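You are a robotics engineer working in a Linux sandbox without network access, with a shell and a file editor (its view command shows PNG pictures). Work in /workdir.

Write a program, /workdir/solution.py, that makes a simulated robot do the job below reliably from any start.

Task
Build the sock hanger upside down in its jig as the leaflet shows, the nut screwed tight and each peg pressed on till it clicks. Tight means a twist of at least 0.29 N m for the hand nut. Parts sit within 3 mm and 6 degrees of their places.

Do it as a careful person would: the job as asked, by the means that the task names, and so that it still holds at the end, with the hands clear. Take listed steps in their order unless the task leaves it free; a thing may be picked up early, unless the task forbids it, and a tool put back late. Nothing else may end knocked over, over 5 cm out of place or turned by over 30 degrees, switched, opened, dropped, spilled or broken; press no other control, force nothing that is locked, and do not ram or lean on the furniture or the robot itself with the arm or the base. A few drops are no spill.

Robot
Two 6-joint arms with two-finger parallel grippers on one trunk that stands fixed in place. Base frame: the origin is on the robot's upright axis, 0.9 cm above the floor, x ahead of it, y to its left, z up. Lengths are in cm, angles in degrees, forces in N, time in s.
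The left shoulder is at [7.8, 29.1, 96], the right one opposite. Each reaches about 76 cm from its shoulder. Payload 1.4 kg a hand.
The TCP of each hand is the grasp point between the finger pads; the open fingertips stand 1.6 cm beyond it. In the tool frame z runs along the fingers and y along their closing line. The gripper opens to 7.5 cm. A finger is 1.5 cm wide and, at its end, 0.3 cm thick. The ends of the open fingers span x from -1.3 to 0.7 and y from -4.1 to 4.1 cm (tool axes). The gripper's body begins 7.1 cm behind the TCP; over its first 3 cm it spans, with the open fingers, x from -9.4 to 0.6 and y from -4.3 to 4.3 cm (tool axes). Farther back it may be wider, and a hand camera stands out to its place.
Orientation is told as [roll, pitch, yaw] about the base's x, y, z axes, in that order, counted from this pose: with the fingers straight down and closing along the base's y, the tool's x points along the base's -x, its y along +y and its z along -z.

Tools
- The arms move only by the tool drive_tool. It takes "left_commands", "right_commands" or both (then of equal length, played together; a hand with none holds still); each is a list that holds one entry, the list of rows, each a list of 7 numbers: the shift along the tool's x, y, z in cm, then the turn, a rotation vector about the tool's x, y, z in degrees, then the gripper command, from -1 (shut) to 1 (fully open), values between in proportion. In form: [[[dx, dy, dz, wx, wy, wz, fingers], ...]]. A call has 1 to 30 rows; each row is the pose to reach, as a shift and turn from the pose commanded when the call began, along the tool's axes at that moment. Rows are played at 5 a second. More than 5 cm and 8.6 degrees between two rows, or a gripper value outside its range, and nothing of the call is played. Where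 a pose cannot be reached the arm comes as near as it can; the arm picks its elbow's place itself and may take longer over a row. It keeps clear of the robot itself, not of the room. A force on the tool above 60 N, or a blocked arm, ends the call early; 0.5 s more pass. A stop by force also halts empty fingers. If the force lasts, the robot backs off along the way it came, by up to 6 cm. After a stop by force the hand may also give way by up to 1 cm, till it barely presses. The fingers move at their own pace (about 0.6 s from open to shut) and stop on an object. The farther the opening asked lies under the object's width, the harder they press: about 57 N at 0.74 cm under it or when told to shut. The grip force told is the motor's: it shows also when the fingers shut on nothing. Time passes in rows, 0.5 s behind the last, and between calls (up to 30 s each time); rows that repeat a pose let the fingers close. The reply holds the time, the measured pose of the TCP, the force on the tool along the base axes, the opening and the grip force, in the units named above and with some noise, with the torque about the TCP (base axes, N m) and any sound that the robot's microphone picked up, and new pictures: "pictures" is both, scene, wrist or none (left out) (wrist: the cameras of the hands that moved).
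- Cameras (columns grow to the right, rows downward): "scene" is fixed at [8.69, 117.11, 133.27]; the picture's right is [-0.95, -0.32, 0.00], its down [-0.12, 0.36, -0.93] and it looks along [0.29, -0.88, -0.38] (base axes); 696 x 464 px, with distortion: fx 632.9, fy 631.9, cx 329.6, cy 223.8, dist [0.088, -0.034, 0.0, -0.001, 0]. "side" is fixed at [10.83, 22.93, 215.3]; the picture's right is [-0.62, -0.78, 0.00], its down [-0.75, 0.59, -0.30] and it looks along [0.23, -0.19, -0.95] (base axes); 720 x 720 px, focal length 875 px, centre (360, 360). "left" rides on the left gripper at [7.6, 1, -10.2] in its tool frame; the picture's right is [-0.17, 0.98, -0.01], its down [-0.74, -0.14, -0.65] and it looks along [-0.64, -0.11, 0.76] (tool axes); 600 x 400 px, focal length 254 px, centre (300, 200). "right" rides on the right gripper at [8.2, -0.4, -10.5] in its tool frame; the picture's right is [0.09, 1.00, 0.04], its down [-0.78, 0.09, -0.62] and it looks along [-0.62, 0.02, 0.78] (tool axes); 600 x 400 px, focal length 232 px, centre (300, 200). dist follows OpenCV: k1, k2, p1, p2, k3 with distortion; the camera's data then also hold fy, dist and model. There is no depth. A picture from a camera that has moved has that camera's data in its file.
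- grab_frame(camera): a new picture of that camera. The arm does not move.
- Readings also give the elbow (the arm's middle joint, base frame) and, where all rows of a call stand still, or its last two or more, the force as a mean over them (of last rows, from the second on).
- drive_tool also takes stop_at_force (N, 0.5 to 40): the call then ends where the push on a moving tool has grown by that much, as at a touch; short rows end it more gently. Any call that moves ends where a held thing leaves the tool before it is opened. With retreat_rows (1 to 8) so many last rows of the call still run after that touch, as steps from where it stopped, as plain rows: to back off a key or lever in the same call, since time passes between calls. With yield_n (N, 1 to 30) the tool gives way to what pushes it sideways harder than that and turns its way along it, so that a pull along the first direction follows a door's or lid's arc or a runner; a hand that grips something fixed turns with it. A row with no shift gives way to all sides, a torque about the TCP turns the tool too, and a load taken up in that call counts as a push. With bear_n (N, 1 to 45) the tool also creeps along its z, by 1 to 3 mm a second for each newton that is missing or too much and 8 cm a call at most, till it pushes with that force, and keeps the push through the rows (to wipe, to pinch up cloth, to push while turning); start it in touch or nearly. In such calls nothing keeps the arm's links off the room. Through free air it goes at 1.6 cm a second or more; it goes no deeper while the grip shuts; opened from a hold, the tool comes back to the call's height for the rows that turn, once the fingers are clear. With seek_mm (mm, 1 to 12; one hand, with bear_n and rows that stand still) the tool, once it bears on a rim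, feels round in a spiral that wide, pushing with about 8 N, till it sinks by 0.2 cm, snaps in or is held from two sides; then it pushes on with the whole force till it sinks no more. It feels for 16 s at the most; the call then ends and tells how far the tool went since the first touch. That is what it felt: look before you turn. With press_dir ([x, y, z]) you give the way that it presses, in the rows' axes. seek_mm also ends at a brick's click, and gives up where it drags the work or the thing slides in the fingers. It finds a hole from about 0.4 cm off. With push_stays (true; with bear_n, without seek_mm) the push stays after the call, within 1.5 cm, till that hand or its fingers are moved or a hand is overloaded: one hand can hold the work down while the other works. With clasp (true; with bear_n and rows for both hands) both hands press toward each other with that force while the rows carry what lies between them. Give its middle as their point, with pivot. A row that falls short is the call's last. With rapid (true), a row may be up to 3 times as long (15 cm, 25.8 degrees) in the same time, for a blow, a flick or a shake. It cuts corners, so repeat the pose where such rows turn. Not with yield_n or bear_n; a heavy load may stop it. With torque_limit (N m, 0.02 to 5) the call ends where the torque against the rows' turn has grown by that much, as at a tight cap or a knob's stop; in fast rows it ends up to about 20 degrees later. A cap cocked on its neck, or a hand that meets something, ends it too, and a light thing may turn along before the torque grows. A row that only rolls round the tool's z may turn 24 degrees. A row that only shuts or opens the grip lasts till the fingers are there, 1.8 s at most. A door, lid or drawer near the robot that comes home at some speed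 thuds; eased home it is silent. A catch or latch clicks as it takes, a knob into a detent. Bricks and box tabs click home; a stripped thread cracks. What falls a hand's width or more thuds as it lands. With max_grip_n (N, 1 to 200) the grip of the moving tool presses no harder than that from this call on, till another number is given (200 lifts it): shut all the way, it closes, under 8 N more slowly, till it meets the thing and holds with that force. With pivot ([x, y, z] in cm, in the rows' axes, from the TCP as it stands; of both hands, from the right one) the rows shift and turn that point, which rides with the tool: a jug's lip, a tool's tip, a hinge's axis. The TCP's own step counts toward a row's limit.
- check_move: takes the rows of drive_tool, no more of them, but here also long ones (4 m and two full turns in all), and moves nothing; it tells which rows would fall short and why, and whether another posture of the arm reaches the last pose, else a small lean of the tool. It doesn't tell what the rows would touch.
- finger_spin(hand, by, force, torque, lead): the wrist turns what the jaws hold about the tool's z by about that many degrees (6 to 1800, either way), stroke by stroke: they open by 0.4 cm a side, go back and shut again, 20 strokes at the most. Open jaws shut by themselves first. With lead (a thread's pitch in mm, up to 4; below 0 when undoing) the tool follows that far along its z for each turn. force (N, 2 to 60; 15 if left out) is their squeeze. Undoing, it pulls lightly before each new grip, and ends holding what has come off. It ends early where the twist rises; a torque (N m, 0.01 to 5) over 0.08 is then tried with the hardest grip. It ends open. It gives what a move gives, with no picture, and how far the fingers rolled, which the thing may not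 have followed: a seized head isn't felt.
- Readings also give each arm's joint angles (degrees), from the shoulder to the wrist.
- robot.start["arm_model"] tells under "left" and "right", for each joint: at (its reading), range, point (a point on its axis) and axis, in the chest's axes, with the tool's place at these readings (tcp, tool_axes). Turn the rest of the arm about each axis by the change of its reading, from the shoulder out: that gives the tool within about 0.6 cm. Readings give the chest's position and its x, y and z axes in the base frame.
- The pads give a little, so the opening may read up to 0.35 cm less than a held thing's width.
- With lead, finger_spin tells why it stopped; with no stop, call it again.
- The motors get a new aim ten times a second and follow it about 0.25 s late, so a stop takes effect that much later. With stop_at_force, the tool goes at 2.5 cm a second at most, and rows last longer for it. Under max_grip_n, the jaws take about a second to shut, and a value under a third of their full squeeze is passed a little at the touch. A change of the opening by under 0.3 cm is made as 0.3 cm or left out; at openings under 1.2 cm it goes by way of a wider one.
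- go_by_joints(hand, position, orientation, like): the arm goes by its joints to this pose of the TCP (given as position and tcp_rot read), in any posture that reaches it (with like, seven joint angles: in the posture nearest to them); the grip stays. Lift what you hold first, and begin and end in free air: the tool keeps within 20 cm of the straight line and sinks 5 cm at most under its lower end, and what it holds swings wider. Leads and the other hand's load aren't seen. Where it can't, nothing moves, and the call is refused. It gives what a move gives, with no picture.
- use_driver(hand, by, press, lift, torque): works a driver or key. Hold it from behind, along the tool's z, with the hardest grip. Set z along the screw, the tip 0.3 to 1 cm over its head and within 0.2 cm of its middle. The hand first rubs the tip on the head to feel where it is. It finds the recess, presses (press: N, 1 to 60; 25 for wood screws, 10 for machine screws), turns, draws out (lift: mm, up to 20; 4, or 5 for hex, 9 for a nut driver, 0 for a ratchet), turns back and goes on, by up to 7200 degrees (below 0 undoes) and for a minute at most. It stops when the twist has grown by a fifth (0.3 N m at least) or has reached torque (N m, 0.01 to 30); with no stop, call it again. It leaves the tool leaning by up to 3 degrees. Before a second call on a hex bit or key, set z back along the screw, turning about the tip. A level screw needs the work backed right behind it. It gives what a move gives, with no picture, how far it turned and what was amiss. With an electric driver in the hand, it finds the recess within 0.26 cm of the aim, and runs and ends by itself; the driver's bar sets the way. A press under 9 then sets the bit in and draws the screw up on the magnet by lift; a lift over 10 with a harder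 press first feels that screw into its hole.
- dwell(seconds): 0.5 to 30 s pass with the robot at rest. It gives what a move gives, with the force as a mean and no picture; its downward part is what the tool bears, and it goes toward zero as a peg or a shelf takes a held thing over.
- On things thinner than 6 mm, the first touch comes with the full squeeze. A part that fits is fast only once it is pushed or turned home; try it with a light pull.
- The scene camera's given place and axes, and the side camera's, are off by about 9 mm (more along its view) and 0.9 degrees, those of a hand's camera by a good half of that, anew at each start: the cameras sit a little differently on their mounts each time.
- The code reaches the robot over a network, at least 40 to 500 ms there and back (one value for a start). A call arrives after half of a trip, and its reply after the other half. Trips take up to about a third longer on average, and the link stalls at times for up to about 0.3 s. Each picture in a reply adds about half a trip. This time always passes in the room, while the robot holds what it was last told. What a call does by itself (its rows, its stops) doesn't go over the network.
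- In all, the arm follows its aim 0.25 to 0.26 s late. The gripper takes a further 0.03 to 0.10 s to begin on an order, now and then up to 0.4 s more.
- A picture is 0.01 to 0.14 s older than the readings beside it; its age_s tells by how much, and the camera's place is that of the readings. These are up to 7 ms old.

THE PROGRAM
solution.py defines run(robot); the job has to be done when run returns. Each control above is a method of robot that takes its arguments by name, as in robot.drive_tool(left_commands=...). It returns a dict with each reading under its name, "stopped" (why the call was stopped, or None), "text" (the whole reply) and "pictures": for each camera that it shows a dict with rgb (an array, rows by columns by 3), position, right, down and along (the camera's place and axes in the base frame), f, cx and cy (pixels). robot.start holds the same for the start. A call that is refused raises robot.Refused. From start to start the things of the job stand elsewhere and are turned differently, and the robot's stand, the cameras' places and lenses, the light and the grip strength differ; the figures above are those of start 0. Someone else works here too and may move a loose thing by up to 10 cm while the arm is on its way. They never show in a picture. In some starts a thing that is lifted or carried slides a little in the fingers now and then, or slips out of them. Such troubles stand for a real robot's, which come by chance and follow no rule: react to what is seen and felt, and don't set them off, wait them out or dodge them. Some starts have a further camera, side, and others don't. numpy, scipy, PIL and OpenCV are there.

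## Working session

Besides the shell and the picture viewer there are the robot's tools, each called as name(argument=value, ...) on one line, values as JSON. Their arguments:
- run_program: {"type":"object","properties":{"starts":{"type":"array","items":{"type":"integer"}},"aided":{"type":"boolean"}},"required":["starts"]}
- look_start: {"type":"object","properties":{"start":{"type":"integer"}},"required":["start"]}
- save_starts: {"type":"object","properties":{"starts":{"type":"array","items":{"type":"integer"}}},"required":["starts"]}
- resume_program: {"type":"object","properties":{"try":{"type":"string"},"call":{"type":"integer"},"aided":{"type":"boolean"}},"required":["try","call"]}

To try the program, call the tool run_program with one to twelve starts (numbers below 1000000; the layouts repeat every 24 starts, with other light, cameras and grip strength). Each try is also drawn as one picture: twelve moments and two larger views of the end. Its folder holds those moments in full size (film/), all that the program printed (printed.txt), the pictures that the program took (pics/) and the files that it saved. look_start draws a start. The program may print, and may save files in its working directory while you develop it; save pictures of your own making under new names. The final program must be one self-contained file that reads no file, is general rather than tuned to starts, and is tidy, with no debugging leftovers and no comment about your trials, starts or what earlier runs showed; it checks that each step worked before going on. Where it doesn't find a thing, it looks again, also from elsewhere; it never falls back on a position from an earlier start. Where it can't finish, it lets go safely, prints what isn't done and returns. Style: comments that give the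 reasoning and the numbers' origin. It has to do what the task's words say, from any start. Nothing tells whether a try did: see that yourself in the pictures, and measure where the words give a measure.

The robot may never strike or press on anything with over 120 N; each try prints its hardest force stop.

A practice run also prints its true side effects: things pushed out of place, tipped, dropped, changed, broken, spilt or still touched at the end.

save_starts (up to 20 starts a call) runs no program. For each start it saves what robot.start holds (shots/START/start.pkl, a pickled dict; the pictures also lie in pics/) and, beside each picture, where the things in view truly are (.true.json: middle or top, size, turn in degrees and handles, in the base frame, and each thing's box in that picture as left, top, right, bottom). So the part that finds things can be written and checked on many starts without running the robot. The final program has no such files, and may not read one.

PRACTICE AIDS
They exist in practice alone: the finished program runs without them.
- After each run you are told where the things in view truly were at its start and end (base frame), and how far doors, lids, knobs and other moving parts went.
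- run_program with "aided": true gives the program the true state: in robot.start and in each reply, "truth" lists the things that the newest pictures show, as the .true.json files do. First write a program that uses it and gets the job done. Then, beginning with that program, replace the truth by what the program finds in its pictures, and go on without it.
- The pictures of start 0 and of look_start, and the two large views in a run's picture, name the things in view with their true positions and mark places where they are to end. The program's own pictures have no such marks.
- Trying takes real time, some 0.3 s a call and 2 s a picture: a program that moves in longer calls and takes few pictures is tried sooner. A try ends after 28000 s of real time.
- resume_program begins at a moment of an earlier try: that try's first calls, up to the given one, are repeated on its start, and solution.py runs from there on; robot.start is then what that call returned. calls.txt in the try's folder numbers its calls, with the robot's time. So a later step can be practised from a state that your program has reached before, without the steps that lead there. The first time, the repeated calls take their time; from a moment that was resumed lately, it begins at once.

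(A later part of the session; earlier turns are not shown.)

```bash
cd /workdir; cat src/70_job.py src/90_dbg.py
```

```text
# ---------------------------------------------------------------------------
# The job, in the leaflet's order: the arms on the hub's pins, the disc, the
# nut, yellow pegs on the inner studs, blue ones on the outer, red on the nut
# ---------------------------------------------------------------------------

class Job(Fastener):
    RISKY = 11  # what a grip costs whose fingers come down 40 degrees askew, or brush another part

    def __init__(self, robot):
        super().__init__(robot)
        self.planner, self.seats, self.troubles = Raker(self), {}, (Setback, robot.Refused)
        self.ready, self.strokes_left = set(), 50

    def seats_for(self, material, built):
        """The leaflet's places for the parts of a colour, on what has been built so far."""
        if material == "teal":
            places = [(self.hub, pose(axes=turn(Z * 90 * k)) @ pose(X * (PIN_RADIUS - ARM_HOLE))) for k in range(4)]
        elif material == "orange":
            places = [(self.hub, pose(Z * ARM_HEIGHT))]
        elif material == "dark":
            places = [(built["orange"][0].part, pose(Z * DISC_HEIGHT))]
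        elif material == "red":
            places = [(built["dark"][0].part, pose(Z * NUT_HEIGHT))]
        else:
            places = [(arm.part, pose((ARM_STUDS[material], 0, ARM_HEIGHT))) for arm in built["teal"]]
        return [Seat(*place) for place in places]

    def confirm(self, hand, seat):
        """Check that a part shows on its seat, from other sides too if need be. If not, it is loose again, or lost."""
        part, picture = seat.part, hand.picture()
        for attempt in range(4):
            if attempt:
                hand, picture = self.inspect(self.middle(part))
            for thing in (self.jig, seat.base):
                self.track(hand, picture, thing)
            there, free = (self.fit(hand, picture, part, doubt(slack, 8 * slack)) for slack in (0, 0.4))
            shift = norm(apply(free.pose, self.hole(part)) - apply(there.start, self.hole(part)))
            moved = free.support > 0.7 and free.merit > there.merit + 0.12
            askew = moved and shift > (0.7 if part.kind == "peg" else 0.4)
            dbg("  CONFIRM", "%.2f/%.2f %.2f/%.2f shift %.2f" % (there.support, free.support, there.merit, free.merit, shift), truth_of(part, self.scale))  #DBG
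            if askew and attempt:
                break
            if moved and not askew and part.kind == "peg":  # short of its click, it may lean on its stud
                part.frame = free.pose
                self.estimator.put(part, doubt(0.2, 3), seat.base)
            if not askew and self.track(hand, picture, part) or part.kind == "peg" and seat.fast:
                return
        seat.part, seat.fast, part.mounted = None, False, False
        if askew:
            part.frame = free.pose
            self.estimator.put(part, doubt(0.2, 3), seat.base)
        else:
            self.lose(part)
        raise Setback(f"the {part.kind} did not stay on its seat")

    def mount(self, leg):
        hand, part, seat = leg.hand, leg.part, leg.seat
        part.kind = KIT[part.material][0]  # however it stood
        if part.kind == "peg":
            seat.fast = self.plug(leg)
        else:
            self.thread(leg)
        if part.kind in ("arm", "disc"):
            self.lower(leg)
            seat.fast = True
        self.let_go(hand, seat)
        self.confirm(hand, seat)

    def carry(self, leg):
        style = leg.hand, leg.grasp.yaw, leg.grasp.tilt
        toll = self.planner.mistrust[style] + 3
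        self.planner.mistrust[style] += toll  # it stays only if the leg fails
        self.pick(leg)
        if leg.seat:
            self.mount(leg)
            self.planner.mistrust.clear()
        else:
            if leg.end is not None:
                self.lay_down(leg.hand, leg.end)
            self.planner.mistrust[style] -= toll

    def rake(self, part, seats):
        """Slide a part along till it is easy to grip; tells whether there was a way to."""
        raked = False
        while part and self.strokes_left and (stroke := self.planner.stroke_for(part)):
            raked = True
            self.strokes_left -= 1
            if stroke.fetch:
                self.planner.mistrust[stroke.hand] += 0.5  # if it gets nowhere, the other hand is to try
                self.carry(stroke.fetch)
            elif (part := self.stroke(part, stroke)) and (leg := self.planner.plan(part, seats, True)) and leg.risk < self.RISKY - 3:
                break
        for hand in self.hands:
            if hand.held:
                self.lay_down(hand, self.planner.spot_for(hand))
        return raked

    def make_ready(self):
        """Clear the jig, and fetch what is out of reach or would be once the hanger stands; tells whether all is ready."""
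        built, ghosts = {}, []
        for material, (kind, count) in KIT.items():
            self.gather(material, count)
            seats = built[material] = self.seats_for(material, built)
            for seat in seats:
                seat.part = Thing(kind, SHAPES[kind], material, seat.pose(self.scale))
                seat.part.mounted = True
                ghosts.append(seat.part)
            for part in self.loose(material):
                if part not in self.ready and self.fetch(part, seats, ghosts):
                    return False
                self.ready.add(part)
        return True

    def fetch(self, part, seats, ghosts):
        """Take a part a step toward the open table if it lies in the jig, or badly; tells whether it did."""
        later, in_jig = self.planner.plan(part, seats, True, ghosts), self.heights(self.middle(part)[None], ("jig",))[0]
        hemmed_in = in_jig or not later or later.risk > 5 and norm(part.position - self.jig.position) < 22
        now = hemmed_in and self.planner.plan(part, seats, True, direct=False)
        if hemmed_in: dbg("CLEAR?", part.material, part.position, later and round(later.risk, 1), now and round(now.risk, 1))  #DBG
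        leg = now if now and (in_jig or not later or later.risk > now.risk + 3) else later
        if (not leg or leg.risk > self.RISKY) and self.rake(part, seats):
            return True
        if leg is not later:
            self.carry(leg)
        return leg is not later

    def advance(self, material, seats):
        """Take a loose part of a colour one step toward one of these seats."""
        self.gather(material, len(seats), 1)
        parts = self.loose(material)
        # Far seats first: the hand has to reach over the near ones.
        for seat in sorted(seats, key=lambda seat: -norm(seat.pose(self.scale)[:2, 3])):
            for relays, limit in ((False, 9), (True, math.inf)):
                legs = [self.planner.plan(part, [seat], relays) for part in parts]
                legs = [leg for leg in legs if leg and leg.cost < limit]
                if legs:
                    leg = min(legs, key=lambda leg: leg.cost)
                    if leg.risk < self.RISKY + 3 or not self.rake(leg.part, seats):
                        self.carry(leg)
                    return
        if not any(self.rake(part, seats) for part in parts):
            raise Setback(f"no {material} {KIT[material][0]} is in sight and in reach")

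    def find_hanger(self):
        """Make sure, from several sides if need be, that the hanger still sits in its jig."""
        for _ in range(5):
            hand, _ = self.inspect(self.hub.position + Z * 2)
            self.rattle(5)
            self.hanger_seen = any(self.look(hand, [self.jig] + self.hanger)[1:])
            if self.hanger_seen:
                return True
        raise Mishap("the hanger has left its jig")

    def fill(self, material):
        """Take the next step with the parts of a colour; tells whether they are all fast on their seats."""
        if not self.hanger_seen and len(self.hanger) > 1:  # the bare white hub may be lost in glare
            self.find_hanger()
        seats = self.seats.setdefault(material, self.seats_for(material, self.seats))
        for seat in seats:
            if seat.part and not seat.fast:
                if seat.tried:
                    self.confirm(self.inspect(seat.part.position)[0], seat)
                seat.tried = True
                seat.fast = self.tighten(seat) if seat.part.kind == "nut" else self.press_home(seat)
                break
        else:
            if not all(seat.part for seat in seats):
                self.advance(material, [seat for seat in seats if seat.part is None])
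        checkpoint(self, material + str(sum(bool(seat.part) + bool(seat.fast) for seat in seats) / 2))  #DBG
        return all(seat.fast for seat in seats)

    def recover(self):
        """Lift the hands out of trouble, and lay down what they still hold."""
        for hand in self.hands:
            if not hand.parked:
                hand.relax()
                if not hand.held and hand.opening < hand.gap + 0.1:
                    hand.grip(hand.gap + SPARE)
                hand.move(nudged(hand.model.pose, Z * np.clip(self.table + 20 - hand.model.pose[2, 3], 0, 3.5)))
            if hand.held and hand.gap < 0.2:
                self.lose(hand.held)
                hand.held = None
            elif hand.held:
                self.lay_down(hand, self.planner.spot_for(hand))

    def persist(self, step, *arguments):
        """Repeat a step till it tells that it is done; after a setback, get clear first."""
        setback = None
        for _ in range(40):
            try:
                if setback:
                    self.recover()
                setback = None
                if step(*arguments):
                    return
            except self.troubles as trouble:
                setback = trouble
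                dbg("SETBACK", setback); DBG["setbacks"] += 1; assert DBG["setbacks"] < DBG["most"]  #DBG
        raise setback or Setback("it makes no headway")

    def build(self):
        for step in (self.survey, self.take_stock, self.make_ready):
            self.persist(step)
        for material in KIT:
            self.persist(self.fill, material)
        self.persist(self.find_hanger)

    def withdraw(self):
        """Put down what is still held, and park both hands clear of the work."""
        self.recover()
        for hand in self.hands:
            if not hand.parked:
                self.travel(hand, hand.park)
        return True

    def undone(self):
        counts = {material: count - sum(seat.fast for seat in self.seats.get(material, ())) for material, (_, count) in KIT.items()}
        return ", ".join(f"{count} {material} {KIT[material][0]}(s)" for material, count in counts.items() if count)


def run(robot):
    job = Job(robot)
    try:
        job.build()
        print("The sock hanger is built: the nut is tight and every peg is home.")
    except Exception as trouble:  # whatever it is, the hands still have to let go and get clear
        print(f"Stopped ({trouble}). Not fixed in place: {job.undone()}.")
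        import traceback; traceback.print_exc(file=sys.stdout)  #DBG
    try:
        job.persist(job.withdraw)
    except Exception as trouble:
        print(f"The hands are not parked ({trouble}).")
        import traceback; traceback.print_exc(file=sys.stdout)  #DBG
    flush_pic()  #DBG
def draw_fit(im, fit, k, org=(0, 0)):
    if not hasattr(fit, 'dbg'): return
    pixels, normals, misses, left, found, trust, hits = fit.dbg
    if len(pixels) != len(fit.border): return
    for p, n, m, l, h, b in zip(pixels, normals, misses, left, hits, fit.border):
        q = (p + n * (m - l) + .5 - org) * k - .5
        cv2.circle(im, (int(q[0] * 8), int(q[1] * 8)), 6 if k < 2.5 else 9, ((0, 255, 0) if b else (255, 255, 0)) if h else ((0, 0, 255) if b else (255, 0, 255)), -1, cv2.LINE_AA, 3)


def crop_fit(fit, size=400, more=()):
    pic = fit.picture
    px = fit.dbg[0] if hasattr(fit, 'dbg') else pic.project(fit.thing.position[None])[0]
    c = (px.min(0) + px.max(0)) / 2; r = max((px.max(0) - px.min(0)).max() / 2 + 8, 25)
    k = size / (2 * r); org = c - r + .5
    M = np.array([[k, 0, (.5 - org[0]) * k - .5], [0, k, (.5 - org[1]) * k - .5]])
    im = cv2.warpAffine(np.clip(pic.rgb[..., ::-1], 0, 255).astype(np.uint8), M, (size, size), flags=cv2.INTER_CUBIC)
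    for f in (fit, *more): draw_fit(im, f, k, org)
    return im




import os, pickle, time, sys
np.set_printoptions(precision=2, suppress=True, linewidth=250, legacy="1.25")
DBG = dict(calls=-2, pic=None, n=0, im=None, on=True, truth=None, clock=0., setbacks=0, most=14)


def dbg(*a):
    if DBG['on']: print(*a, file=open('dbg.txt', 'a'))


def log_call(hand, r):
    DBG['calls'] += 1; DBG['truth'] = r.get('truth'); DBG['clock'] = r['clock']
    ex = [l for l in r['text'].split('\n') if l.strip() and not l.startswith(('left_', 'right_', 'chest', 'clock', 'left joints allow', 'right joints allow', 'pictures', 'picture'))]
    f = sys._getframe(2); names = []
    while f and len(names) < 4: names.append(f.f_code.co_name); f = f.f_back
    if hasattr(hand, 'aim'):
        dbg('   .', 't%.1f' % r['clock'], hand.side[0], '<'.join(n for n in names if n not in ('play', 'follow')), hand.model.pose[:3, 3], 'lag', (hand.aim - hand.model.joints).round(1), 'F', r[hand.side + '_force'], 'gap', hand.gap, r['stopped'] or '', ex or '')


def flush_pic():
    if DBG['im'] is not None:
        os.makedirs('v', exist_ok=True); cv2.imwrite('v/%03d.jpg' % DBG['n'], DBG['im'], [cv2.IMWRITE_JPEG_QUALITY, 88])


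def log_fit(hand, picture, fit):
    if not DBG['on']: return
    if DBG['pic'] is not picture:
        flush_pic(); DBG['pic'] = picture; DBG['n'] += 1
        DBG['im'] = cv2.resize(np.clip(picture.rgb[..., ::-1], 0, 255).astype(np.uint8), None, fx=2, fy=2, interpolation=cv2.INTER_CUBIC)
    if fit is not None and fit.outline > 15:
        draw_fit(DBG['im'], fit, 2)
        dbg('      v%d' % DBG['n'], fit.thing.kind, fit.thing.material, 'sup %.2f out %.0f shown %.2f sur %.1f' % (fit.support, fit.outline, fit.shown, fit.surprise), fit.change)


NAMES = dict(arm='hanger arm', disc='clamp disc', nut='hand nut', peg='swivel peg', hub='hanger hub', board='pin board')
MIDS = dict(arm=1.02, disc=0.41, nut=1.27, peg=2.68, hub=-1.63, board=0.8)


def truth_of(thing, scale, frame=None):
    if not DBG['truth'] or thing.kind not in NAMES: return ''
    frame = thing.pose if frame is None else frame
    c = apply(frame, Z * MIDS[thing.kind] * scale)
    L = [t for t in DBG['truth'] if t['name'] == NAMES[thing.kind]]
    if not L: return ''
    t = min(L, key=lambda t: norm(t['centre'] - c))
    return 'TRUE-est %s tilt %s/%.0f yaw %s/%.0f foot %s' % (t['centre'] - c, t['tilt'], angle_between(frame[:3, 2], Z), t['yaw'], heading(frame[:3, 0]), t['foot_top_z'])


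def log_lead(hand, went, step):
    if DBG['on']: print(hand.side, *np.concatenate([hand.model.joints, hand.aim - hand.model.joints, went, step]).round(2), file=open('lead.txt', 'a'))


def checkpoint(W, name, *more):
    rb = W.hands[0].robot
    if not DBG['on']: return
    for h in W.hands: h.robot = None
    tr, W.troubles = W.troubles, None
    import types
    m = sys.modules.setdefault(Thing.__module__, types.ModuleType(Thing.__module__))
    for k, v in globals().items():
        if isinstance(v, type) and v.__module__ == Thing.__module__: setattr(m, k, v)
    pickle.dump((W, *more), open(name + '.pkl', 'wb')); dbg("SAVED", name, "clock", DBG["clock"])
    for h in W.hands: h.robot = rb
    W.troubles = tr


def restore(robot, path):
    import types
    m = sys.modules.setdefault(Thing.__module__, types.ModuleType(Thing.__module__))
    for k, v in globals().items():
        if isinstance(v, type) and v.__module__ == Thing.__module__: setattr(m, k, v)
    W, *more = pickle.load(open(path, 'rb'))
    for h in W.hands: h.robot = robot; h.__dict__.setdefault('heard_snap', False)
    if not W.seats: W.mark_ground()
    W.shelf.shape = SHELF
    W.troubles = (Setback, robot.Refused) if robot else (Setback,); W.planner = Raker(W); W.__dict__.setdefault('ready', set()); W.__dict__.setdefault('strokes_left', 50)
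    for m, seats in W.seats.items():
        for s in seats: s.__dict__.setdefault('fast', bool(s.part) and m in ('teal', 'orange')); s.__dict__.setdefault('tried', False)
    return (W, *more)
```

```bash
cd /workdir; cat src/35_estimator.py src/25_kit.py; sed -n 1,70p src/50_cell.py; cat dev/t_tilt.py dev/resume.py
```

```text
# ---------------------------------------------------------------------------
# The estimator: one Kalman filter over the errors of both arms and their
# cameras, the kit's size, and the pose of every thing. Each picture improves
# all of them, so the arms calibrate themselves while they work.
# ---------------------------------------------------------------------------

class ArmModel:
    """Where an arm's tool and camera truly are, given its motors' readings."""

    MOUNT, CAMERA, JOINTS, STRAY = slice(0, 6), slice(6, 12), slice(12, 34), slice(28, 34)
    # Standard deviations, after the robot's description and a calibration of its arms.
    DEVIATIONS = np.array([0.4, 0.4, 0.4, 0.6, 0.6, 0.3,  # the mount's shift and tilt
                           0.5, 0.5, 0.5, 0.45, 0.45, 0.45,  # the camera's shift and turn on its bracket
                           0.7, 0.7, 0.7, 2.8, 2.8, 2.8,  # the joints' zeros
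                           0.3, 0.3, 0.4, 0.3,  # the sag of shoulder, elbow and two wrist joints
                           0.07, 0.04, 0.04, 0.07, 0.07, 0.07,  # the gears' play, apart from its usual size
                           0.11, 0.07, 0.07, 0.14, 0.15, 0.13])  # what strays anew with each move
    USUAL_PLAY = np.array([0.15, 0.03, 0.03, 0.06, 0.12, 0.08])

    def __init__(self, side, camera_on_tool, slot):
        self.side, self.bracket, self.slot = side, camera_on_tool, slot
        self.errors = np.concatenate([np.zeros(22), self.USUAL_PLAY, np.zeros(6)])
        self.joints = np.zeros(6)
        self.lag = np.zeros(6)  # at which end of its play each gear stands, -1 to 1
        self.refresh()

    @staticmethod
    def terms(joints, lag, stray=np.ones(6)):
        """How the joints' errors add to their angles. Links sag by how far they stand out from the upright."""
        _, shoulder, elbow, pitch, swivel, _ = joints * RAD
        hand = shoulder + elbow + pitch
        sag = np.diag([0, math.sin(shoulder), math.cos(shoulder + elbow), math.tanh(2.5 * math.cos(hand)),
                       math.tanh(3 * math.sin(hand) * math.sin(swivel)), 0])
        return np.hstack([np.eye(6), sag[:, 1:5], -np.diag(lag), np.diag(stray)])

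    def refresh(self):
        shift, spin = self.errors[self.MOUNT].reshape(2, 3)
        self.mount = nudged(pose(MOUNT[self.side]), shift, spin) @ pose(-MOUNT[self.side])
        self.links = self.joints + self.terms(self.joints, self.lag) @ self.errors[self.JOINTS]
        self.pose = self.mount @ chain(self.side, self.links)[0]
        self.camera_on_tool = nudged(self.bracket, *self.errors[self.CAMERA].reshape(2, 3))
        self.camera = self.pose @ self.camera_on_tool

    def links_for(self, tools):
        """The true joint angles that put the tool at a pose."""
        return solve_joints(self.side, inverse(self.mount) @ tools)

    def joints_for(self, links):
        """The motor angles that take the joints from where they are to these true angles."""
        step = links - self.links
        lag = np.where(np.abs(step) > 0.05, np.sign(step), self.lag)
        return links - self.terms(links, lag, np.exp(-np.abs(step) / 3)) @ self.errors[self.JOINTS]


def doubt(shift, spin, axes=np.eye(3)):
    """The covariance of a pose, from standard deviations along and about some axes."""
    root = np.kron(np.eye(2), axes) * np.concatenate([shift * np.ones(3), spin * np.ones(3)])
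    return root @ root.T


def carried(point, pivot):
    """Shift and turn at point that follow from a shift and a turn at pivot."""
    out = np.eye(6)
    out[:3, 3:] = -cross_matrix(point - pivot) * RAD
    return out


class Estimator:
    def __init__(self):
        self.scale = 1.0
        self.covariance = np.array([[0.04**2]])  # sizes differ "by some percent"
        self.arms, self.things, self.spare_slots = [], [], []

    def grow(self, deviations):
        first = len(self.covariance)
        self.covariance = np.pad(self.covariance, (0, len(deviations)))
        slot = np.arange(first, first + len(deviations))
        self.covariance[slot, slot] = np.square(deviations)
        return slot

    def add_arm(self, side, camera_on_tool):
        self.arms.append(ArmModel(side, camera_on_tool, self.grow(ArmModel.DEVIATIONS)))
        return self.arms[-1]

    def arm_moved(self, arm, joints):
        """New readings: the stray errors are forgotten by how far the joints went or turned back."""
        step = joints - arm.joints
        lag = np.clip(arm.lag + step / 0.17, -1, 1)
        kept = np.exp(-np.abs(step) / 3 - np.abs(lag - arm.lag) / 4 - np.abs(step).max() / 20)
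        slot = arm.slot[arm.STRAY]
        self.covariance[slot, :] *= kept[:, None]
        self.covariance[:, slot] *= kept
        self.covariance[slot, slot] += (1 - kept**2) * arm.DEVIATIONS[arm.STRAY]**2
        arm.errors[arm.STRAY] *= kept
        # No model is exact, so a little of all else is forgotten too.
        self.covariance[arm.slot, arm.slot] += (1 - kept.min()) * (0.01 * arm.DEVIATIONS)**2
        self.covariance[0, 0] += (1 - kept.min()) * 0.0003**2
        arm.joints, arm.lag = joints, lag
        arm.refresh()

    def put(self, thing, covariance, on=None):
        """Enter a thing anew, with this doubt of its pose on top of the doubt of what it rests on."""
        if thing not in self.things:
            thing.slot = self.spare_slots.pop() if self.spare_slots else self.grow(np.zeros(6))
            self.things.append(thing)
        self.covariance[thing.slot, :] = self.covariance[:, thing.slot] = 0
        if on is not None:
            link = np.zeros((6, len(self.covariance)))
            link[:, on.slot] = carried(thing.position, on.position)
            link[:3, 0] = (thing.position - on.position) / self.scale * (1 if thing.mounted else Z)
            shared = link @ self.covariance
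            self.covariance[thing.slot, :], self.covariance[:, thing.slot] = shared, shared.T
            self.covariance[np.ix_(thing.slot, thing.slot)] = shared @ link.T
        self.loosen(thing, covariance)

    def loosen(self, thing, covariance):
        self.covariance[np.ix_(thing.slot, thing.slot)] += covariance

    def loosen_together(self, things, pivot, covariance):
        slots = np.concatenate([thing.slot for thing in things])
        link = np.vstack([carried(thing.position, pivot) for thing in things])
        self.covariance[np.ix_(slots, slots)] += link @ covariance @ link.T

    def forget(self, thing):
        self.things.remove(thing)
        self.spare_slots.append(thing.slot)
        thing.slot = None

    def link(self, arm, thing):
        """How the errors of the state show as a thing's shift, turn and size before an arm's camera."""
        out = np.zeros((7, len(self.covariance)))
        at, tool = thing.position, np.kron(np.eye(2), arm.pose[:3, :3])
        out[6, 0] = thing.scales
        out[:6, arm.slot[arm.CAMERA]] = -carried(at, arm.camera[:3, 3]) @ tool
        if thing.slot is not None:
            out[:6, thing.slot] = np.eye(6) if thing.holder is None else np.kron(np.eye(2), thing.holder.pose[:3, :3])
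        for model, sign in ((arm, -1), (thing.holder, 1)):
            if model is not None:
                by_joint = jacobian(model.side, model.joints, at) @ model.terms(model.joints, model.lag)
                out[:6, model.slot[model.MOUNT]] += sign * carried(at, MOUNT[model.side])
                out[:6, model.slot[model.JOINTS]] += sign * by_joint
        return out

    def fit(self, arm, picture, thing, others, slack=np.zeros((6, 6)), guess=()):
        """Fit a thing without believing the result yet; slack widens the search, guess shifts its start."""
        picture.pose = arm.camera
        link = self.link(arm, thing)
        prior = link @ self.covariance @ link.T + np.pad(slack, (0, 1))
        eye, sizes = picture.pose[:3, 3], {True: self.scale, False: 1.0}
        middle = apply(thing.pose, thing.shape.middle * sizes[thing.scales]) - eye
        near = []
        for other in others:
            offset = apply(other.pose, other.shape.middle * sizes[other.scales]) - eye
            foot = middle * np.clip(offset @ middle / (middle @ middle), 0, 1)
            if other is not thing and norm(offset - foot) < 1.1 * (other.shape.radius + thing.shape.radius) + 1:
                near.append(other)
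        return Fit(picture, thing, self.scale, prior, near, thing.tints.get(arm.side), guess)

    def believe(self, arm, fit, scatter):
        """The Kalman update with a fit's evidence, in information form; scatter weakens the evidence."""
        thing, link = fit.thing, self.link(arm, fit.thing)
        shared = self.covariance @ link.T
        gain = shared @ np.linalg.inv(scatter * np.eye(7) + fit.information @ link @ shared)
        change = gain @ fit.pull
        self.covariance -= gain @ fit.information @ shared.T
        self.covariance = (self.covariance + self.covariance.T) / 2
        self.scale += change[0]
        for model in self.arms:
            model.errors += change[model.slot]
            model.refresh()
        for other in self.things:
            other.frame = nudged(other.frame, change[other.slot[:3]], change[other.slot[3:]])
        fit.picture.pose = arm.camera
        if thing.material in COLOURS and len(fit.inside) > 10:
            hue, saturation, _ = hsv(fit.picture.sample(fit.inside[None]))
            usual = COLOURS[thing.material][0]
            seen = np.array([usual + np.median(angle_gap(hue, usual)), np.median(saturation)])
            thing.tints[arm.side] = 0.7 * thing.tints.get(arm.side, seen) + 0.3 * seen


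# ---------------------------------------------------------------------------
# The kit. Its dimensions were measured in close pictures from many sides, at
# the size at which a hanger arm is 14.4 cm long; the estimator finds the size
# of the kit at hand. Each part has its origin in the middle of its foot and z
# upward, as it will sit in the hanger.
# ---------------------------------------------------------------------------

PLATE = 0.8  # thickness of the jig's base and of the pin board
DECK = 7.6  # height of the jig's posts and of the hub's plate, on which the arms lie
PIN_RADIUS, PIN_HEIGHT, SCREW_HEIGHT = 2.86, 1.05, 3.1  # on the hub
ARM_HALF_WIDTH, ARM_HEIGHT, ARM_HOLE, ARM_STUDS = 0.75, 1.07, -6.065, {"yellow": -0.765, "blue": 5.98}
DISC_RADIUS, DISC_HEIGHT = 2.76, 0.8
NUT_RADIUS, NUT_HEIGHT = 1.31, 1.54
PEG_RADIUS, PEG_LENGTH = 0.805, 5.33
STUD_RADIUS, STUD_HEIGHT = 0.27, 0.91
LEAFLET_LEAN = 29
TABLE_GUESS = 74.0  # a usual table; it only starts the search, and the cameras find the true height


def stud(foot, x=0.0, y=0.0, height=STUD_HEIGHT, radius=STUD_RADIUS):
    return lathe([(radius, foot), (radius, foot + height)], x, y, 12)


PEG_JAW = ([(0.46, 1.27), (0.74, 1.27), (0.57, 3.08), (0.21, 3.08)],
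           [(0, 3.08), (0.57, 3.08), (0.635, 4.2), (0.32, PEG_LENGTH), (0, 4.98)])
SHAPES = {
    "jig": Shape([solid @ turn(Z * 45).T for solid in (box(-12.97, 12.97, -12.97, 12.97, 0, PLATE),
                                                       box(-3.81, 3.81, -3.81, 3.81, PLATE, 7.05))]
                 + four_times(box(9.7, 15.39, -1.1, 1.1, PLATE, DECK)), 0.6),
    "hub": Shape([lathe([(4.63, -0.39), (4.63, 0)], sides=64), lathe([(0.86, 0), (0.86, ARM_HEIGHT)]),
                  stud(ARM_HEIGHT, height=SCREW_HEIGHT - ARM_HEIGHT, radius=0.36)]
                 + four_times(stud(0, PIN_RADIUS, height=PIN_HEIGHT))
                 + four_times(box(1.95, 4.42, 0.845, 1.1, 0, 0.62)) + four_times(box(1.95, 4.42, -1.1, -0.845, 0, 0.62)),
                 0.27),
    "board": Shape([box(-8.15, 8.15, -8.15, 8.15, 0, PLATE)]
                   + [stud(PLATE, x, y, 0.7, 0.245) for x in (-5.48, 0, 5.48) for y in (-5.48, 0, 5.48)], 0.47),
    "leaflet": Shape([box(0, 0.3, -21, 21, 0, 30) @ turn(Y * LEAFLET_LEAN).T], 1.0),
    "arm": Shape([box(-7.2, 7.2, -ARM_HALF_WIDTH, ARM_HALF_WIDTH, 0, ARM_HEIGHT)]
                 + [stud(ARM_HEIGHT, x) for x in ARM_STUDS.values()], 0.27, [circle(0.34, ARM_HEIGHT, ARM_HOLE, sides=12)]),
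    "disc": Shape([lathe([(DISC_RADIUS, 0), (DISC_RADIUS, DISC_HEIGHT)], sides=48)], 0.27,
                  [circle(0.41, DISC_HEIGHT, sides=12)]),
    "nut": Shape([lathe([(NUT_RADIUS, 0), (NUT_RADIUS, 1.3), (1.17, NUT_HEIGHT)]), stud(NUT_HEIGHT)], 0.19),
    "peg": Shape([lathe([(PEG_RADIUS, 0), (PEG_RADIUS, 1.27)])]
                 + [slab([(side * x, z) for x, z in outline], 0.578) for side in (1, -1) for outline in PEG_JAW], 0.17),
}
SHAPES["standing peg"] = SHAPES["peg"]  # on its socket, a peg is handled like the nut
PARTS = ("arm", "disc", "nut", "peg", "standing peg")
CLOUDS = {kind: SHAPES[kind].cloud(0.5) for kind in PARTS}

# The robot's own shapes, measured the same way. A finger's origin lies on its pad, level with the TCP.
FINGER_TIP, FINGER_WAIST = (-0.7, 0.54, 0, 0.283, 1.58), (-2.93, 0.535, 0.066, 0.75, -1.06)
FINGER_ROOT, FINGER_END = (-5.9, 0.595, 0.329, 2.337, -4.975), (-5.9, 0.595, 0.37, 2.52, -6.2)
SHUT_TIP = frustum((*FINGER_TIP[:2], -FINGER_TIP[3], *FINGER_TIP[3:]))[0]
PALM = Shape([box(-9.4, 0.7, -7, 7, -9, -5.7)], 5)  # as far as it hides things from its camera
SHELF = Shape([box(-9, 15, -42.5, 42.5, 79, 87.5), lathe([(5, 87), (5, 150)])]  # with the mast and the arms' feet
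              + [lathe([(3.8, 87), (3.8, 99)], x, y, 12) for x, y, _ in MOUNT.values()], 5)


@functools.lru_cache(64)
def fingers_at(gap):
    solids = frustum(FINGER_TIP, FINGER_WAIST), frustum(FINGER_WAIST, FINGER_ROOT, FINGER_END)
    return Shape([(solid + Y * gap / 2) * (1, side, 1) for side in (1, -1) for solid in solids], 0.27)


# ---------------------------------------------------------------------------
# The workplace: what stands where, keeping that up to date, and moving in it
# ---------------------------------------------------------------------------

CLASH = 100.0  # costs from here on mean too little room


def crowding(room):
    """The cost of passing a thing with this share of the wanted room."""
    return CLASH * (1.4 - room) if room < 0.4 else max(0.0, 1 / room**2 - 0.25)


class Workplace:
    def __init__(self, robot):
        self.estimator = Estimator()
        self.things = self.estimator.things
        self.hands = [Hand(robot, side, self.estimator) for side in ("left", "right")]
        self.shelf = Thing("shelf", SHELF, "dark", pose(), scales=False)
        self.jig = self.hub = None

    @property
    def scale(self):
        return self.estimator.scale

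    @property
    def table(self):
        return self.jig.position[2]

    def middle(self, thing):
        return apply(thing.pose, thing.shape.middle * self.scale)

    def cloud(self, part):
        return apply(part.pose, CLOUDS[part.kind] * self.scale)

    def grounded(self, hand, tools):
        """Poses of a tool, raised or lowered till its load, or else a finger, touches the table."""
        points = np.vstack([apply(hand.held.frame, CLOUDS[hand.held.kind] * self.scale), *hand.fingers.shape.corners])
        tools = tools.copy()
        tools[..., 2, 3] = self.table - (tools[..., 2, :3] @ points.T).min(-1)
        return tools

    def other(self, hand):
        return self.hands[hand is self.hands[0]]

    def screens(self):
        """All that can hide a thing from a camera."""
        return self.things + [self.shelf] + [piece for hand in self.hands for piece in (hand.fingers, hand.palm)]

    def fit(self, hand, picture, thing, slack=np.zeros((6, 6)), guess=()):
        fit = self.estimator.fit(hand.model, picture, thing, self.screens(), slack, guess)
        log_fit(hand, picture, fit)  #DBG
        return fit

    def track(self, hand, picture, thing, scatter=3, support=0.6):
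        """Fit a known thing and believe the fit if it is sound; tells whether it was."""
        fit = self.fit(hand, picture, thing)
        sound = fit.support > support and fit.outline > (50 if fit.shown > 0.2 else 140) and fit.surprise < 6
        if sound:
            self.estimator.believe(hand.model, fit, scatter)
        return sound

    def look(self, hand, things):
        picture = hand.picture()
        return [self.track(hand, picture, thing) for thing in things]

    def calibrate(self, hand):
        """Find a camera's place on its bracket from the fingers, seen wide open and nearly shut."""
        picture = hand.picture()
        fits = [self.fit(hand, picture, hand.fingers, guess=picture.pose[:3, 2] * depth) for depth in np.arange(-1.5, 1.6, 0.5)]
        best = max(fits, key=lambda fit: fit.support)
import glob,re,collections
A=collections.defaultdict(list)
for f in sorted(glob.glob('/workdir/runs/0[45]*/dbg.txt')):
    if int(f.split('/')[3][:3])<45: continue
    snap=False
    for l in open(f):
        if l.startswith('PICK'): kind,mat=l.split()[1:3]; snap=False; lab=re.search(r'\(.*?\)',l)[0]; hist=[]; mode='plug'
        if l.startswith('PRESS'): mode='press'; lab=re.search(r'\(.*?\)',l)[0]
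        if l.startswith('  press ') and 'True' in l: snap=True
        m=re.search(r'tilt (\d+)/(\d+)',l)
        if m and kind=='peg':
            hist.append(l.split()[0][:2]+m[1]+'/'+m[2])
            if l.startswith('  CONFIRM'):
                A['snapped' if snap else 'loose',mat].append(int(m[1]))
                if snap and int(m[1])>3: print(f.split('/')[3],mat,lab,*hist[-5:])
            if l.startswith('  aside'):
                A['regripped',mat].append(int(m[1]))
                if int(m[1])>3: print(f.split('/')[3],'PRESS',mat,lab,*hist[-5:])
for k,v in sorted(A.items()): print(k,sorted(collections.Counter(v).items()))


def run(robot):
    import glob, re
    for f in sorted(glob.glob('/workdir/runs/*/dbg.txt'))[::-1]:
        names = [m.group(1) for m in re.finditer(r'SAVED (\S+) clock (\S+)', open(f).read()) if abs(float(m.group(2)) - robot.start['clock']) < 0.051]
        if names:
            job, *_ = restore(robot, f.replace('dbg.txt', names[-1] + '.pkl'))
            if norm(np.subtract(job.hands[0].reply['left_position'], robot.start['left_position'])) < 1.5 and norm(np.subtract(job.hands[1].reply['right_position'], robot.start['right_position'])) < 1.5: break
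    else:
        raise SystemExit('no checkpoint')
    dbg('RESUME', f, names)
    try:
        if not job.seats: job.persist(job.make_ready)
        for m in KIT:
            job.persist(job.fill, m)
            if m == globals().get('UNTIL'): return
        job.persist(job.withdraw)
    finally:
        flush_pic()
```

```bash
cd /workdir; for s in 83 84; do echo == $s; awk '/PICK peg red/{p=1} p' runs/052_start$s/dbg.txt | grep -v '^      v' | tail -n 62 | cut -c1-190 | head -n 50; done
```

```text
== 83
   . t1477.8 r click<pressed<plug [45.01 -7.56 87.41] lag [-0.1  5.3  4.  18.4  3.8  0.1] F [-0.5, -0.1, 15.1] gap 1.02  
  press 18 [-0.5, -0.1, 15.1] [-0.29  0.09 -0.5 ] False
   . t1478.6 r click<pressed<plug [44.89 -7.62 87.21] lag [-0.2  5.9  4.4 20.6  4.2  0.1] F [0.2, -0.3, 16.7] gap 1.02  
  press 20 [0.2, -0.3, 16.7] [-0.41  0.03 -0.7 ] False
   . t1479.4 r click<pressed<plug [44.8  -7.59 86.81] lag [-0.3  6.2  5.1 23.   4.7  0.1] F [1.2, 0.1, 18.9] gap 1.02  
  press 22 [1.2, 0.1, 18.9] [-0.5   0.06 -1.09] False
   . t1481.0 r relax<pressed<plug [45.17 -7.5  87.77] lag [0.2 0.7 0.3 1.  0.8 0.2] F [-1.7, -2.2, 1.8] gap 1.02  
  pressed [0.2  0.03 0.58] TRUE-est [ 0.44  0.1  -0.01] tilt 2/1 yaw -179.0/2 foot [85.2, 90.6]
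   . t1482.1 r relax<let_go<mount [45.27 -7.64 87.86] lag [ 0.1 -0.3 -0.1  0.1  0.1  0.1] F [-1.7, -0.8, -2.1] gap 1.02  
   . t1483.3 r grip<let_go<mount [45.27 -7.63 87.87] lag [ 0.1 -0.2 -0.2  0.2 -0.   0.1] F [-1.8, -2.5, -2.6] gap 2.34  
   . t1484.7 r move<let_go [45.41 -7.64 91.67] lag [-0.2 -1.6 -0.6  1.3  1.2 -0. ] F [-0.2, -0.8, -4.8] gap 2.34  
  CONFIRM 0.96/0.96 0.84/0.85 shift 0.11 TRUE-est [ 0.7   0.17 -0.03] tilt 2/0 yaw -179.0/2 foot [85.2, 90.6]
SAVED red0.5 clock 1484.7
PRESS right (0, 1.5, 0, 12) 124 -65
   . t1489.3 r travel<press_home [45.89 -7.93 94.21] lag [-0.2 -2.6  1.9 -2.4  0.9 -0.5] F [13.3, 7.7, 3.6] gap 4.22  
   . t1490.4 r pulse<settle<press_home [45.8  -7.93 93.73] lag [-0.2 -0.2 -0.1  0.1  0.1  0. ] F [-5.6, -4.0, -3.0] gap 4.22  
     pulse want [ 0.    0.8   0.   -0.49  0.    0.33] got [ 0.15  0.62 -0.06 -0.55 -0.18  0.34]
   . t1491.4 r pulse<settle<press_home [46.02 -7.76 93.54] lag [-0.1 -0.2  0.6 -0.3 -0.  -0.1] F [-8.7, -5.3, -4.8] gap 4.22  
     pulse want [ 0.    0.85  0.   -0.45  0.    0.28] got [ 0.04  0.69 -0.73 -0.05 -0.01  0.43]
   . t1493.0 r move<settle [45.83 -7.71 88.59] lag [-0.6 -1.6  1.7 -2.1  1.  -1. ] F [8.8, 5.3, 2.7] gap 4.22  
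   . t1494.0 r pulse<settle<press_home [46.11 -7.65 88.85] lag [-0.2 -0.5  0.6 -0.1 -0.   0.1] F [-8.1, -3.8, -2.8] gap 4.22  
     pulse want [ 0.    0.    0.    0.18 -0.59 -0.14] got [ 0.13  0.11 -0.72  0.34 -0.58 -0.16]
   . t1495.0 r pulse<settle<press_home [45.66 -7.91 88.35] lag [-0.1 -0.8 -0.  -0.4 -0.2  0. ] F [-1.6, -1.2, -2.2] gap 4.22  
     pulse want [ 0.    0.42  0.    0.7  -0.3   0.  ] got [ 0.09  0.87 -0.1   1.14 -0.11  0.01]
   . t1496.0 r pulse<settle<press_home [45.69 -7.96 88.35] lag [-0.1 -0.6 -0.1 -0.2 -0.1  0. ] F [-4.5, -2.1, -2.6] gap 4.22  
     pulse want [ 0.   -0.24  0.   -0.36 -0.25  0.  ] got [ 0.04 -0.03  0.01 -0.07 -0.21  0.04]
    at grasp err [-0.16 -0.05 -0.17] TRUE-est [ 0.58  0.13 -0.1 ] tilt 2/1 yaw -179.0/1 foot [85.2, 90.6]
   . t1497.3 r grip<shut<press_home [45.65 -7.98 88.32] lag [-0.  -0.5 -0.3 -0.2 -0.1  0. ] F [-4.6, -2.6, -0.1] gap 1.06  
  aside [0.02 0.   0.  ] TRUE-est [ 0.68  0.23 -0.1 ] tilt 7/1 yaw -152.0/1 foot [85.2, 90.7] BASE TRUE-est [ 0.55  0.07 -0.04] tilt 0/1 yaw 119.0/76 foot [83.1, 85.7]
   . t1498.2 r click<press_home<fill [45.64 -7.94 88.18] lag [-0.1  2.5  1.7 -0.1  0.2  0. ] F [-3.4, -2.7, 5.2] gap 1.06  
  press 9 [-3.4, -2.7, 5.2] [-0.02  0.05 -0.14] False
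   . t1498.9 r click<press_home<fill [45.6  -7.95 88.14] lag [-0.1  2.9  1.8  0.   0.2  0. ] F [-6.4, -4.3, 5.5] gap 1.06  
  press 10 [-6.4, -4.3, 5.5] [-0.06  0.03 -0.18] False
   . t1499.7 r click<press_home<fill [45.6  -7.96 88.14] lag [-0.1  3.3  2.   0.   0.1  0.1] F [-6.1, -3.8, 7.8] gap 1.06  
  press 11 [-6.1, -3.8, 7.8] [-0.06  0.03 -0.18] False
   . t1500.5 r click<press_home<fill [45.64 -7.96 88.12] lag [-0.   3.6  2.4 -0.1  0.1  0.1] F [-2.4, -1.2, 8.9] gap 1.06  
  press 13 [-2.4, -1.2, 8.9] [-0.01  0.03 -0.2 ] False
   . t1501.3 r click<press_home<fill [45.63 -7.96 88.1 ] lag [-0.   4.1  2.7 -0.1  0.1  0.1] F [3.7, 1.0, 13.2] gap 1.06  
  press 14 [3.7, 1.0, 13.2] [-0.02  0.03 -0.22] False
   . t1502.1 r click<press_home<fill [45.56 -8.   88.02] lag [-0.   4.7  2.7  0.1  0.2  0.1] F [5.3, 2.2, 15.9] gap 1.06  
  press 16 [5.3, 2.2, 15.9] [-0.1  -0.02 -0.3 ] False
   . t1502.9 r click<press_home<fill [45.52 -8.01 87.98] lag [-0.1  5.3  3.   0.3  0.2  0.1] F [2.0, 0.5, 15.6] gap 1.06  
  press 18 [2.0, 0.5, 15.6] [-0.13 -0.02 -0.34] False
   . t1503.8 r click<press_home<fill [45.53 -7.98 87.96] lag [-0.1  5.9  3.5  0.2  0.2  0.1] F [1.5, -0.3, 18.5] gap 1.06  
  press 20 [1.5, -0.3, 18.5] [-0.13  0.01 -0.36] False
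   . t1504.5 r click<press_home<fill [45.51 -8.01 87.88] lag [-0.1  6.6  3.8  0.2  0.3  0.1] F [-1.0, -0.8, 19.4] gap 1.06  
  press 22 [-1.0, -0.8, 19.4] [-0.14 -0.03 -0.44] False
   . t1505.3 r click<press_home<fill [45.48 -8.01 87.77] lag [-0.1  7.3  4.3  0.3  0.4  0.1] F [-5.1, -2.9, 20.5] gap 1.06  
  press 25 [-5.1, -2.9, 20.5] [-0.17 -0.02 -0.55] False
   . t1506.1 r click<press_home<fill [45.47 -8.01 87.66] lag [-0.1  8.2  4.8  0.4  0.4  0.1] F [-5.5, -4.5, 24.4] gap 1.06  
== 84
  press 25 [-2.3, -5.4, 22.5] [-0.41 -0.16 -0.81] False
   . t1594.3 r click<pressed<plug [50.96  3.69 88.5 ] lag [-0.2  9.8  5.2  6.8 24.6  0.3] F [0.4, -2.3, 25.8] gap 1.11  
  press 28 [0.4, -2.3, 25.8] [-0.51 -0.23 -1.39] False
   . t1595.2 r click<pressed<plug [50.88  3.71 88.38] lag [-0.2 11.2  5.6  7.9 27.5  0.4] F [3.0, 1.9, 28.0] gap 1.11  
  press 32 [3.0, 1.9, 28.0] [-0.59 -0.21 -1.51] False
   . t1596.9 r relax<pressed<plug [51.27  4.   89.76] lag [-0.2  0.6 -0.   1.4  1.7 -0. ] F [8.1, 10.1, 1.9] gap 1.11  
  pressed [-0.03 -0.02  0.47] TRUE-est [ 0.03 -0.59  0.02] tilt 4/3 yaw 153.0/154 foot [86.1, 91.8]
   . t1598.2 r relax<let_go<mount [51.34  3.96 89.79] lag [-0.3 -0.2 -0.8  0.7  0.7  0. ] F [9.7, 14.2, 1.4] gap 1.11  
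   . t1600.8 r grip<let_go<mount [51.39  3.92 89.8 ] lag [-0.1 -0.4 -0.4  0.5  0.8  0. ] F [0.4, 0.6, -0.6] gap 2.41  
   . t1602.3 r move<let_go [51.4   3.78 93.31] lag [-0.3 -1.8 -2.1  2.1  0.2 -0.8] F [-0.7, -0.1, -4.2] gap 2.41  
  CONFIRM 0.68/0.69 0.45/0.53 shift 0.38 TRUE-est [-0.26 -0.47 -0.12] tilt 6/0 yaw 153.0/154 foot [86.1, 91.9]
SAVED red0.5 clock 1602.3
PRESS left (0, 1.5, 0, 24) -9 -51
   . t1607.3 r travel<travel [ 42.85 -44.09 103.29] lag [ 0.2 -1.2  0.5  1.1  1.3  1.8] F [10.5, -1.0, 4.2] gap 2.41  
   . t1610.8 r travel<travel [ 15.65 -47.72 102.87] lag [-0.7 -1.2  1.   1.   1.5  1.3] F [3.2, -5.3, 4.2] gap 2.41  
   . t1611.7 r travel<travel [ 15.36 -47.41 102.82] lag [-0.5 -0.9  0.7  1.1  1.2  1. ] F [3.5, -5.0, 5.0] gap 2.41  
   . t1612.5 r rest<travel<press_home [ 15.35 -47.43 102.81] lag [-0.  -0.   0.   0.   0.1  0.1] F [1.4, -2.1, 2.3] gap 2.41  
   . t1618.1 l travel<press_home [51.27  3.04 94.45] lag [ 0.6 -2.   0.2 -1.6 -0.3  0.9] F [14.4, -9.9, 3.6] gap 4.33  
   . t1619.5 l move<settle [51.84  3.9  93.47] lag [ 0.4 -2.   0.5 -1.5  0.8  1.1] F [12.9, -8.2, 2.7] gap 4.33  
   . t1621.0 l move<settle [51.85  3.75 88.94] lag [-0.2 -2.5  1.2 -2.   0.3  0.2] F [14.3, -7.7, 1.3] gap 4.33  
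   . t1622.1 l pulse<settle<press_home [51.89  3.85 89.89] lag [-0.1  1.  -1.1  0.4 -0.1 -0.1] F [-4.9, 3.1, -0.9] gap 4.33  
     pulse want [ 0.   -0.39  0.    0.    0.21  0.38] got [ 0.15 -1.63  1.   -0.57  0.09  0.57]
   . t1623.2 l pulse<settle<press_home [51.9   3.83 89.48] lag [ 0.  -0.2 -0.1 -0.4 -0.2  0. ] F [-6.0, 4.1, -2.8] gap 4.33  
     pulse want [-0.02  0.74  0.   -0.37  0.    0.  ] got [-0.05  0.68  0.01 -0.19 -0.02  0.05]
    at grasp err [-0.04  0.04  0.2 ] TRUE-est [-0.3  -0.58  0.06] tilt 6/1 yaw 153.0/152 foot [86.1, 91.9]
   . t1624.7 l grip<shut<press_home [51.93  3.79 89.48] lag [ 0.  -0.3  0.3 -0.7  0.   0.1] F [-0.8, 0.4, 0.4] gap 1.14  
  aside [-0.01  0.    0.  ] TRUE-est [-0.3  -0.48  0.16] tilt 7/1 yaw 148.0/152 foot [86.2, 92.0] BASE TRUE-est [-0.03 -0.64 -0.04] tilt 0/1 yaw 61.0/-11 foot [84.0, 86.8]
   . t1625.7 l click<press_home<fill [51.86  3.8  89.24] lag [ 0.   3.1  1.9  3.7 -0.1 -0.1] F [9.6, -4.7, 11.8] gap 1.13  
  press 9 [9.6, -4.7, 11.8] [-0.07  0.01 -0.24] False
   . t1626.6 l click<press_home<fill [51.85  3.85 89.21] lag [-0.   3.6  2.   4.2 -0.1 -0.1] F [6.9, -4.8, 12.4] gap 1.13  
  press 10 [6.9, -4.8, 12.4] [-0.08  0.06 -0.28] False
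   . t1627.5 l click<press_home<fill [51.83  3.85 89.18] lag [-0.1  4.   2.3  4.7  0.  -0.1] F [3.8, -1.2, 10.5] gap 1.13  
  press 11 [3.8, -1.2, 10.5] [-0.1   0.06 -0.3 ] False
   . t1628.3 l click<press_home<fill [51.82  3.83 89.13] lag [-0.   4.4  2.7  5.1  0.  -0.2] F [4.2, -1.6, 13.0] gap 1.13  
  press 13 [4.2, -1.6, 13.0] [-0.11  0.04 -0.35] False
   . t1629.2 l click<press_home<fill [51.8   3.84 89.09] lag [-0.   4.9  3.   5.7 -0.  -0.2] F [6.9, -4.4, 15.2] gap 1.13  
  press 14 [6.9, -4.4, 15.2] [-0.13  0.05 -0.39] False
   . t1630.1 l click<press_home<fill [51.69  3.87 88.99] lag [ 0.   5.7  3.2  6.4 -0.1 -0.1] F [2.7, -1.5, 15.6] gap 1.13  
  press 16 [2.7, -1.5, 15.6] [-0.23  0.08 -0.49] False
   . t1631.0 l click<press_home<fill [51.64  3.88 88.92] lag [ 0.1  6.4  3.5  7.2 -0.1 -0.2] F [-1.2, 0.5, 13.7] gap 1.12  
  press 18 [-1.2, 0.5, 13.7] [-0.29  0.09 -0.56] False
   . t1631.8 l click<press_home<fill [51.64  3.88 88.89] lag [ 0.   7.   4.1  8.  -0.  -0.2] F [-1.6, 1.2, 16.1] gap 1.12  
  press 20 [-1.6, 1.2, 16.1] [-0.28  0.09 -0.6 ] False
   . t1632.7 l click<press_home<fill [51.59  3.93 88.76] lag [-0.   7.9  4.5  9.  -0.1 -0.3] F [-1.2, 0.7, 18.4] gap 1.12  
  press 22 [-1.2, 0.7, 18.4] [-0.34  0.14 -0.73] False
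   . t1633.7 l click<press_home<fill [51.49  3.96 88.51] lag [-0.   8.7  5.  10.  -0.  -0.3] F [0.1, 0.4, 21.2] gap 1.12  
  press 25 [0.1, 0.4, 21.2] [-0.44  0.17 -0.97] False
   . t1634.6 l click<press_home<fill [51.38  3.91 88.15] lag [ 0.2  9.3  5.9 11.  -0.2 -0.2] F [-1.0, 0.5, 23.4] gap 1.12  
  press 28 [-1.0, 0.5, 23.4] [-0.55  0.12 -1.33] False
   . t1635.4 l click<press_home<fill [51.31  3.91 87.76] lag [ 0.2 10.1  6.7 12.4 -0.2 -0.2] F [-0.2, 0.0, 26.0] gap 1.12  
```

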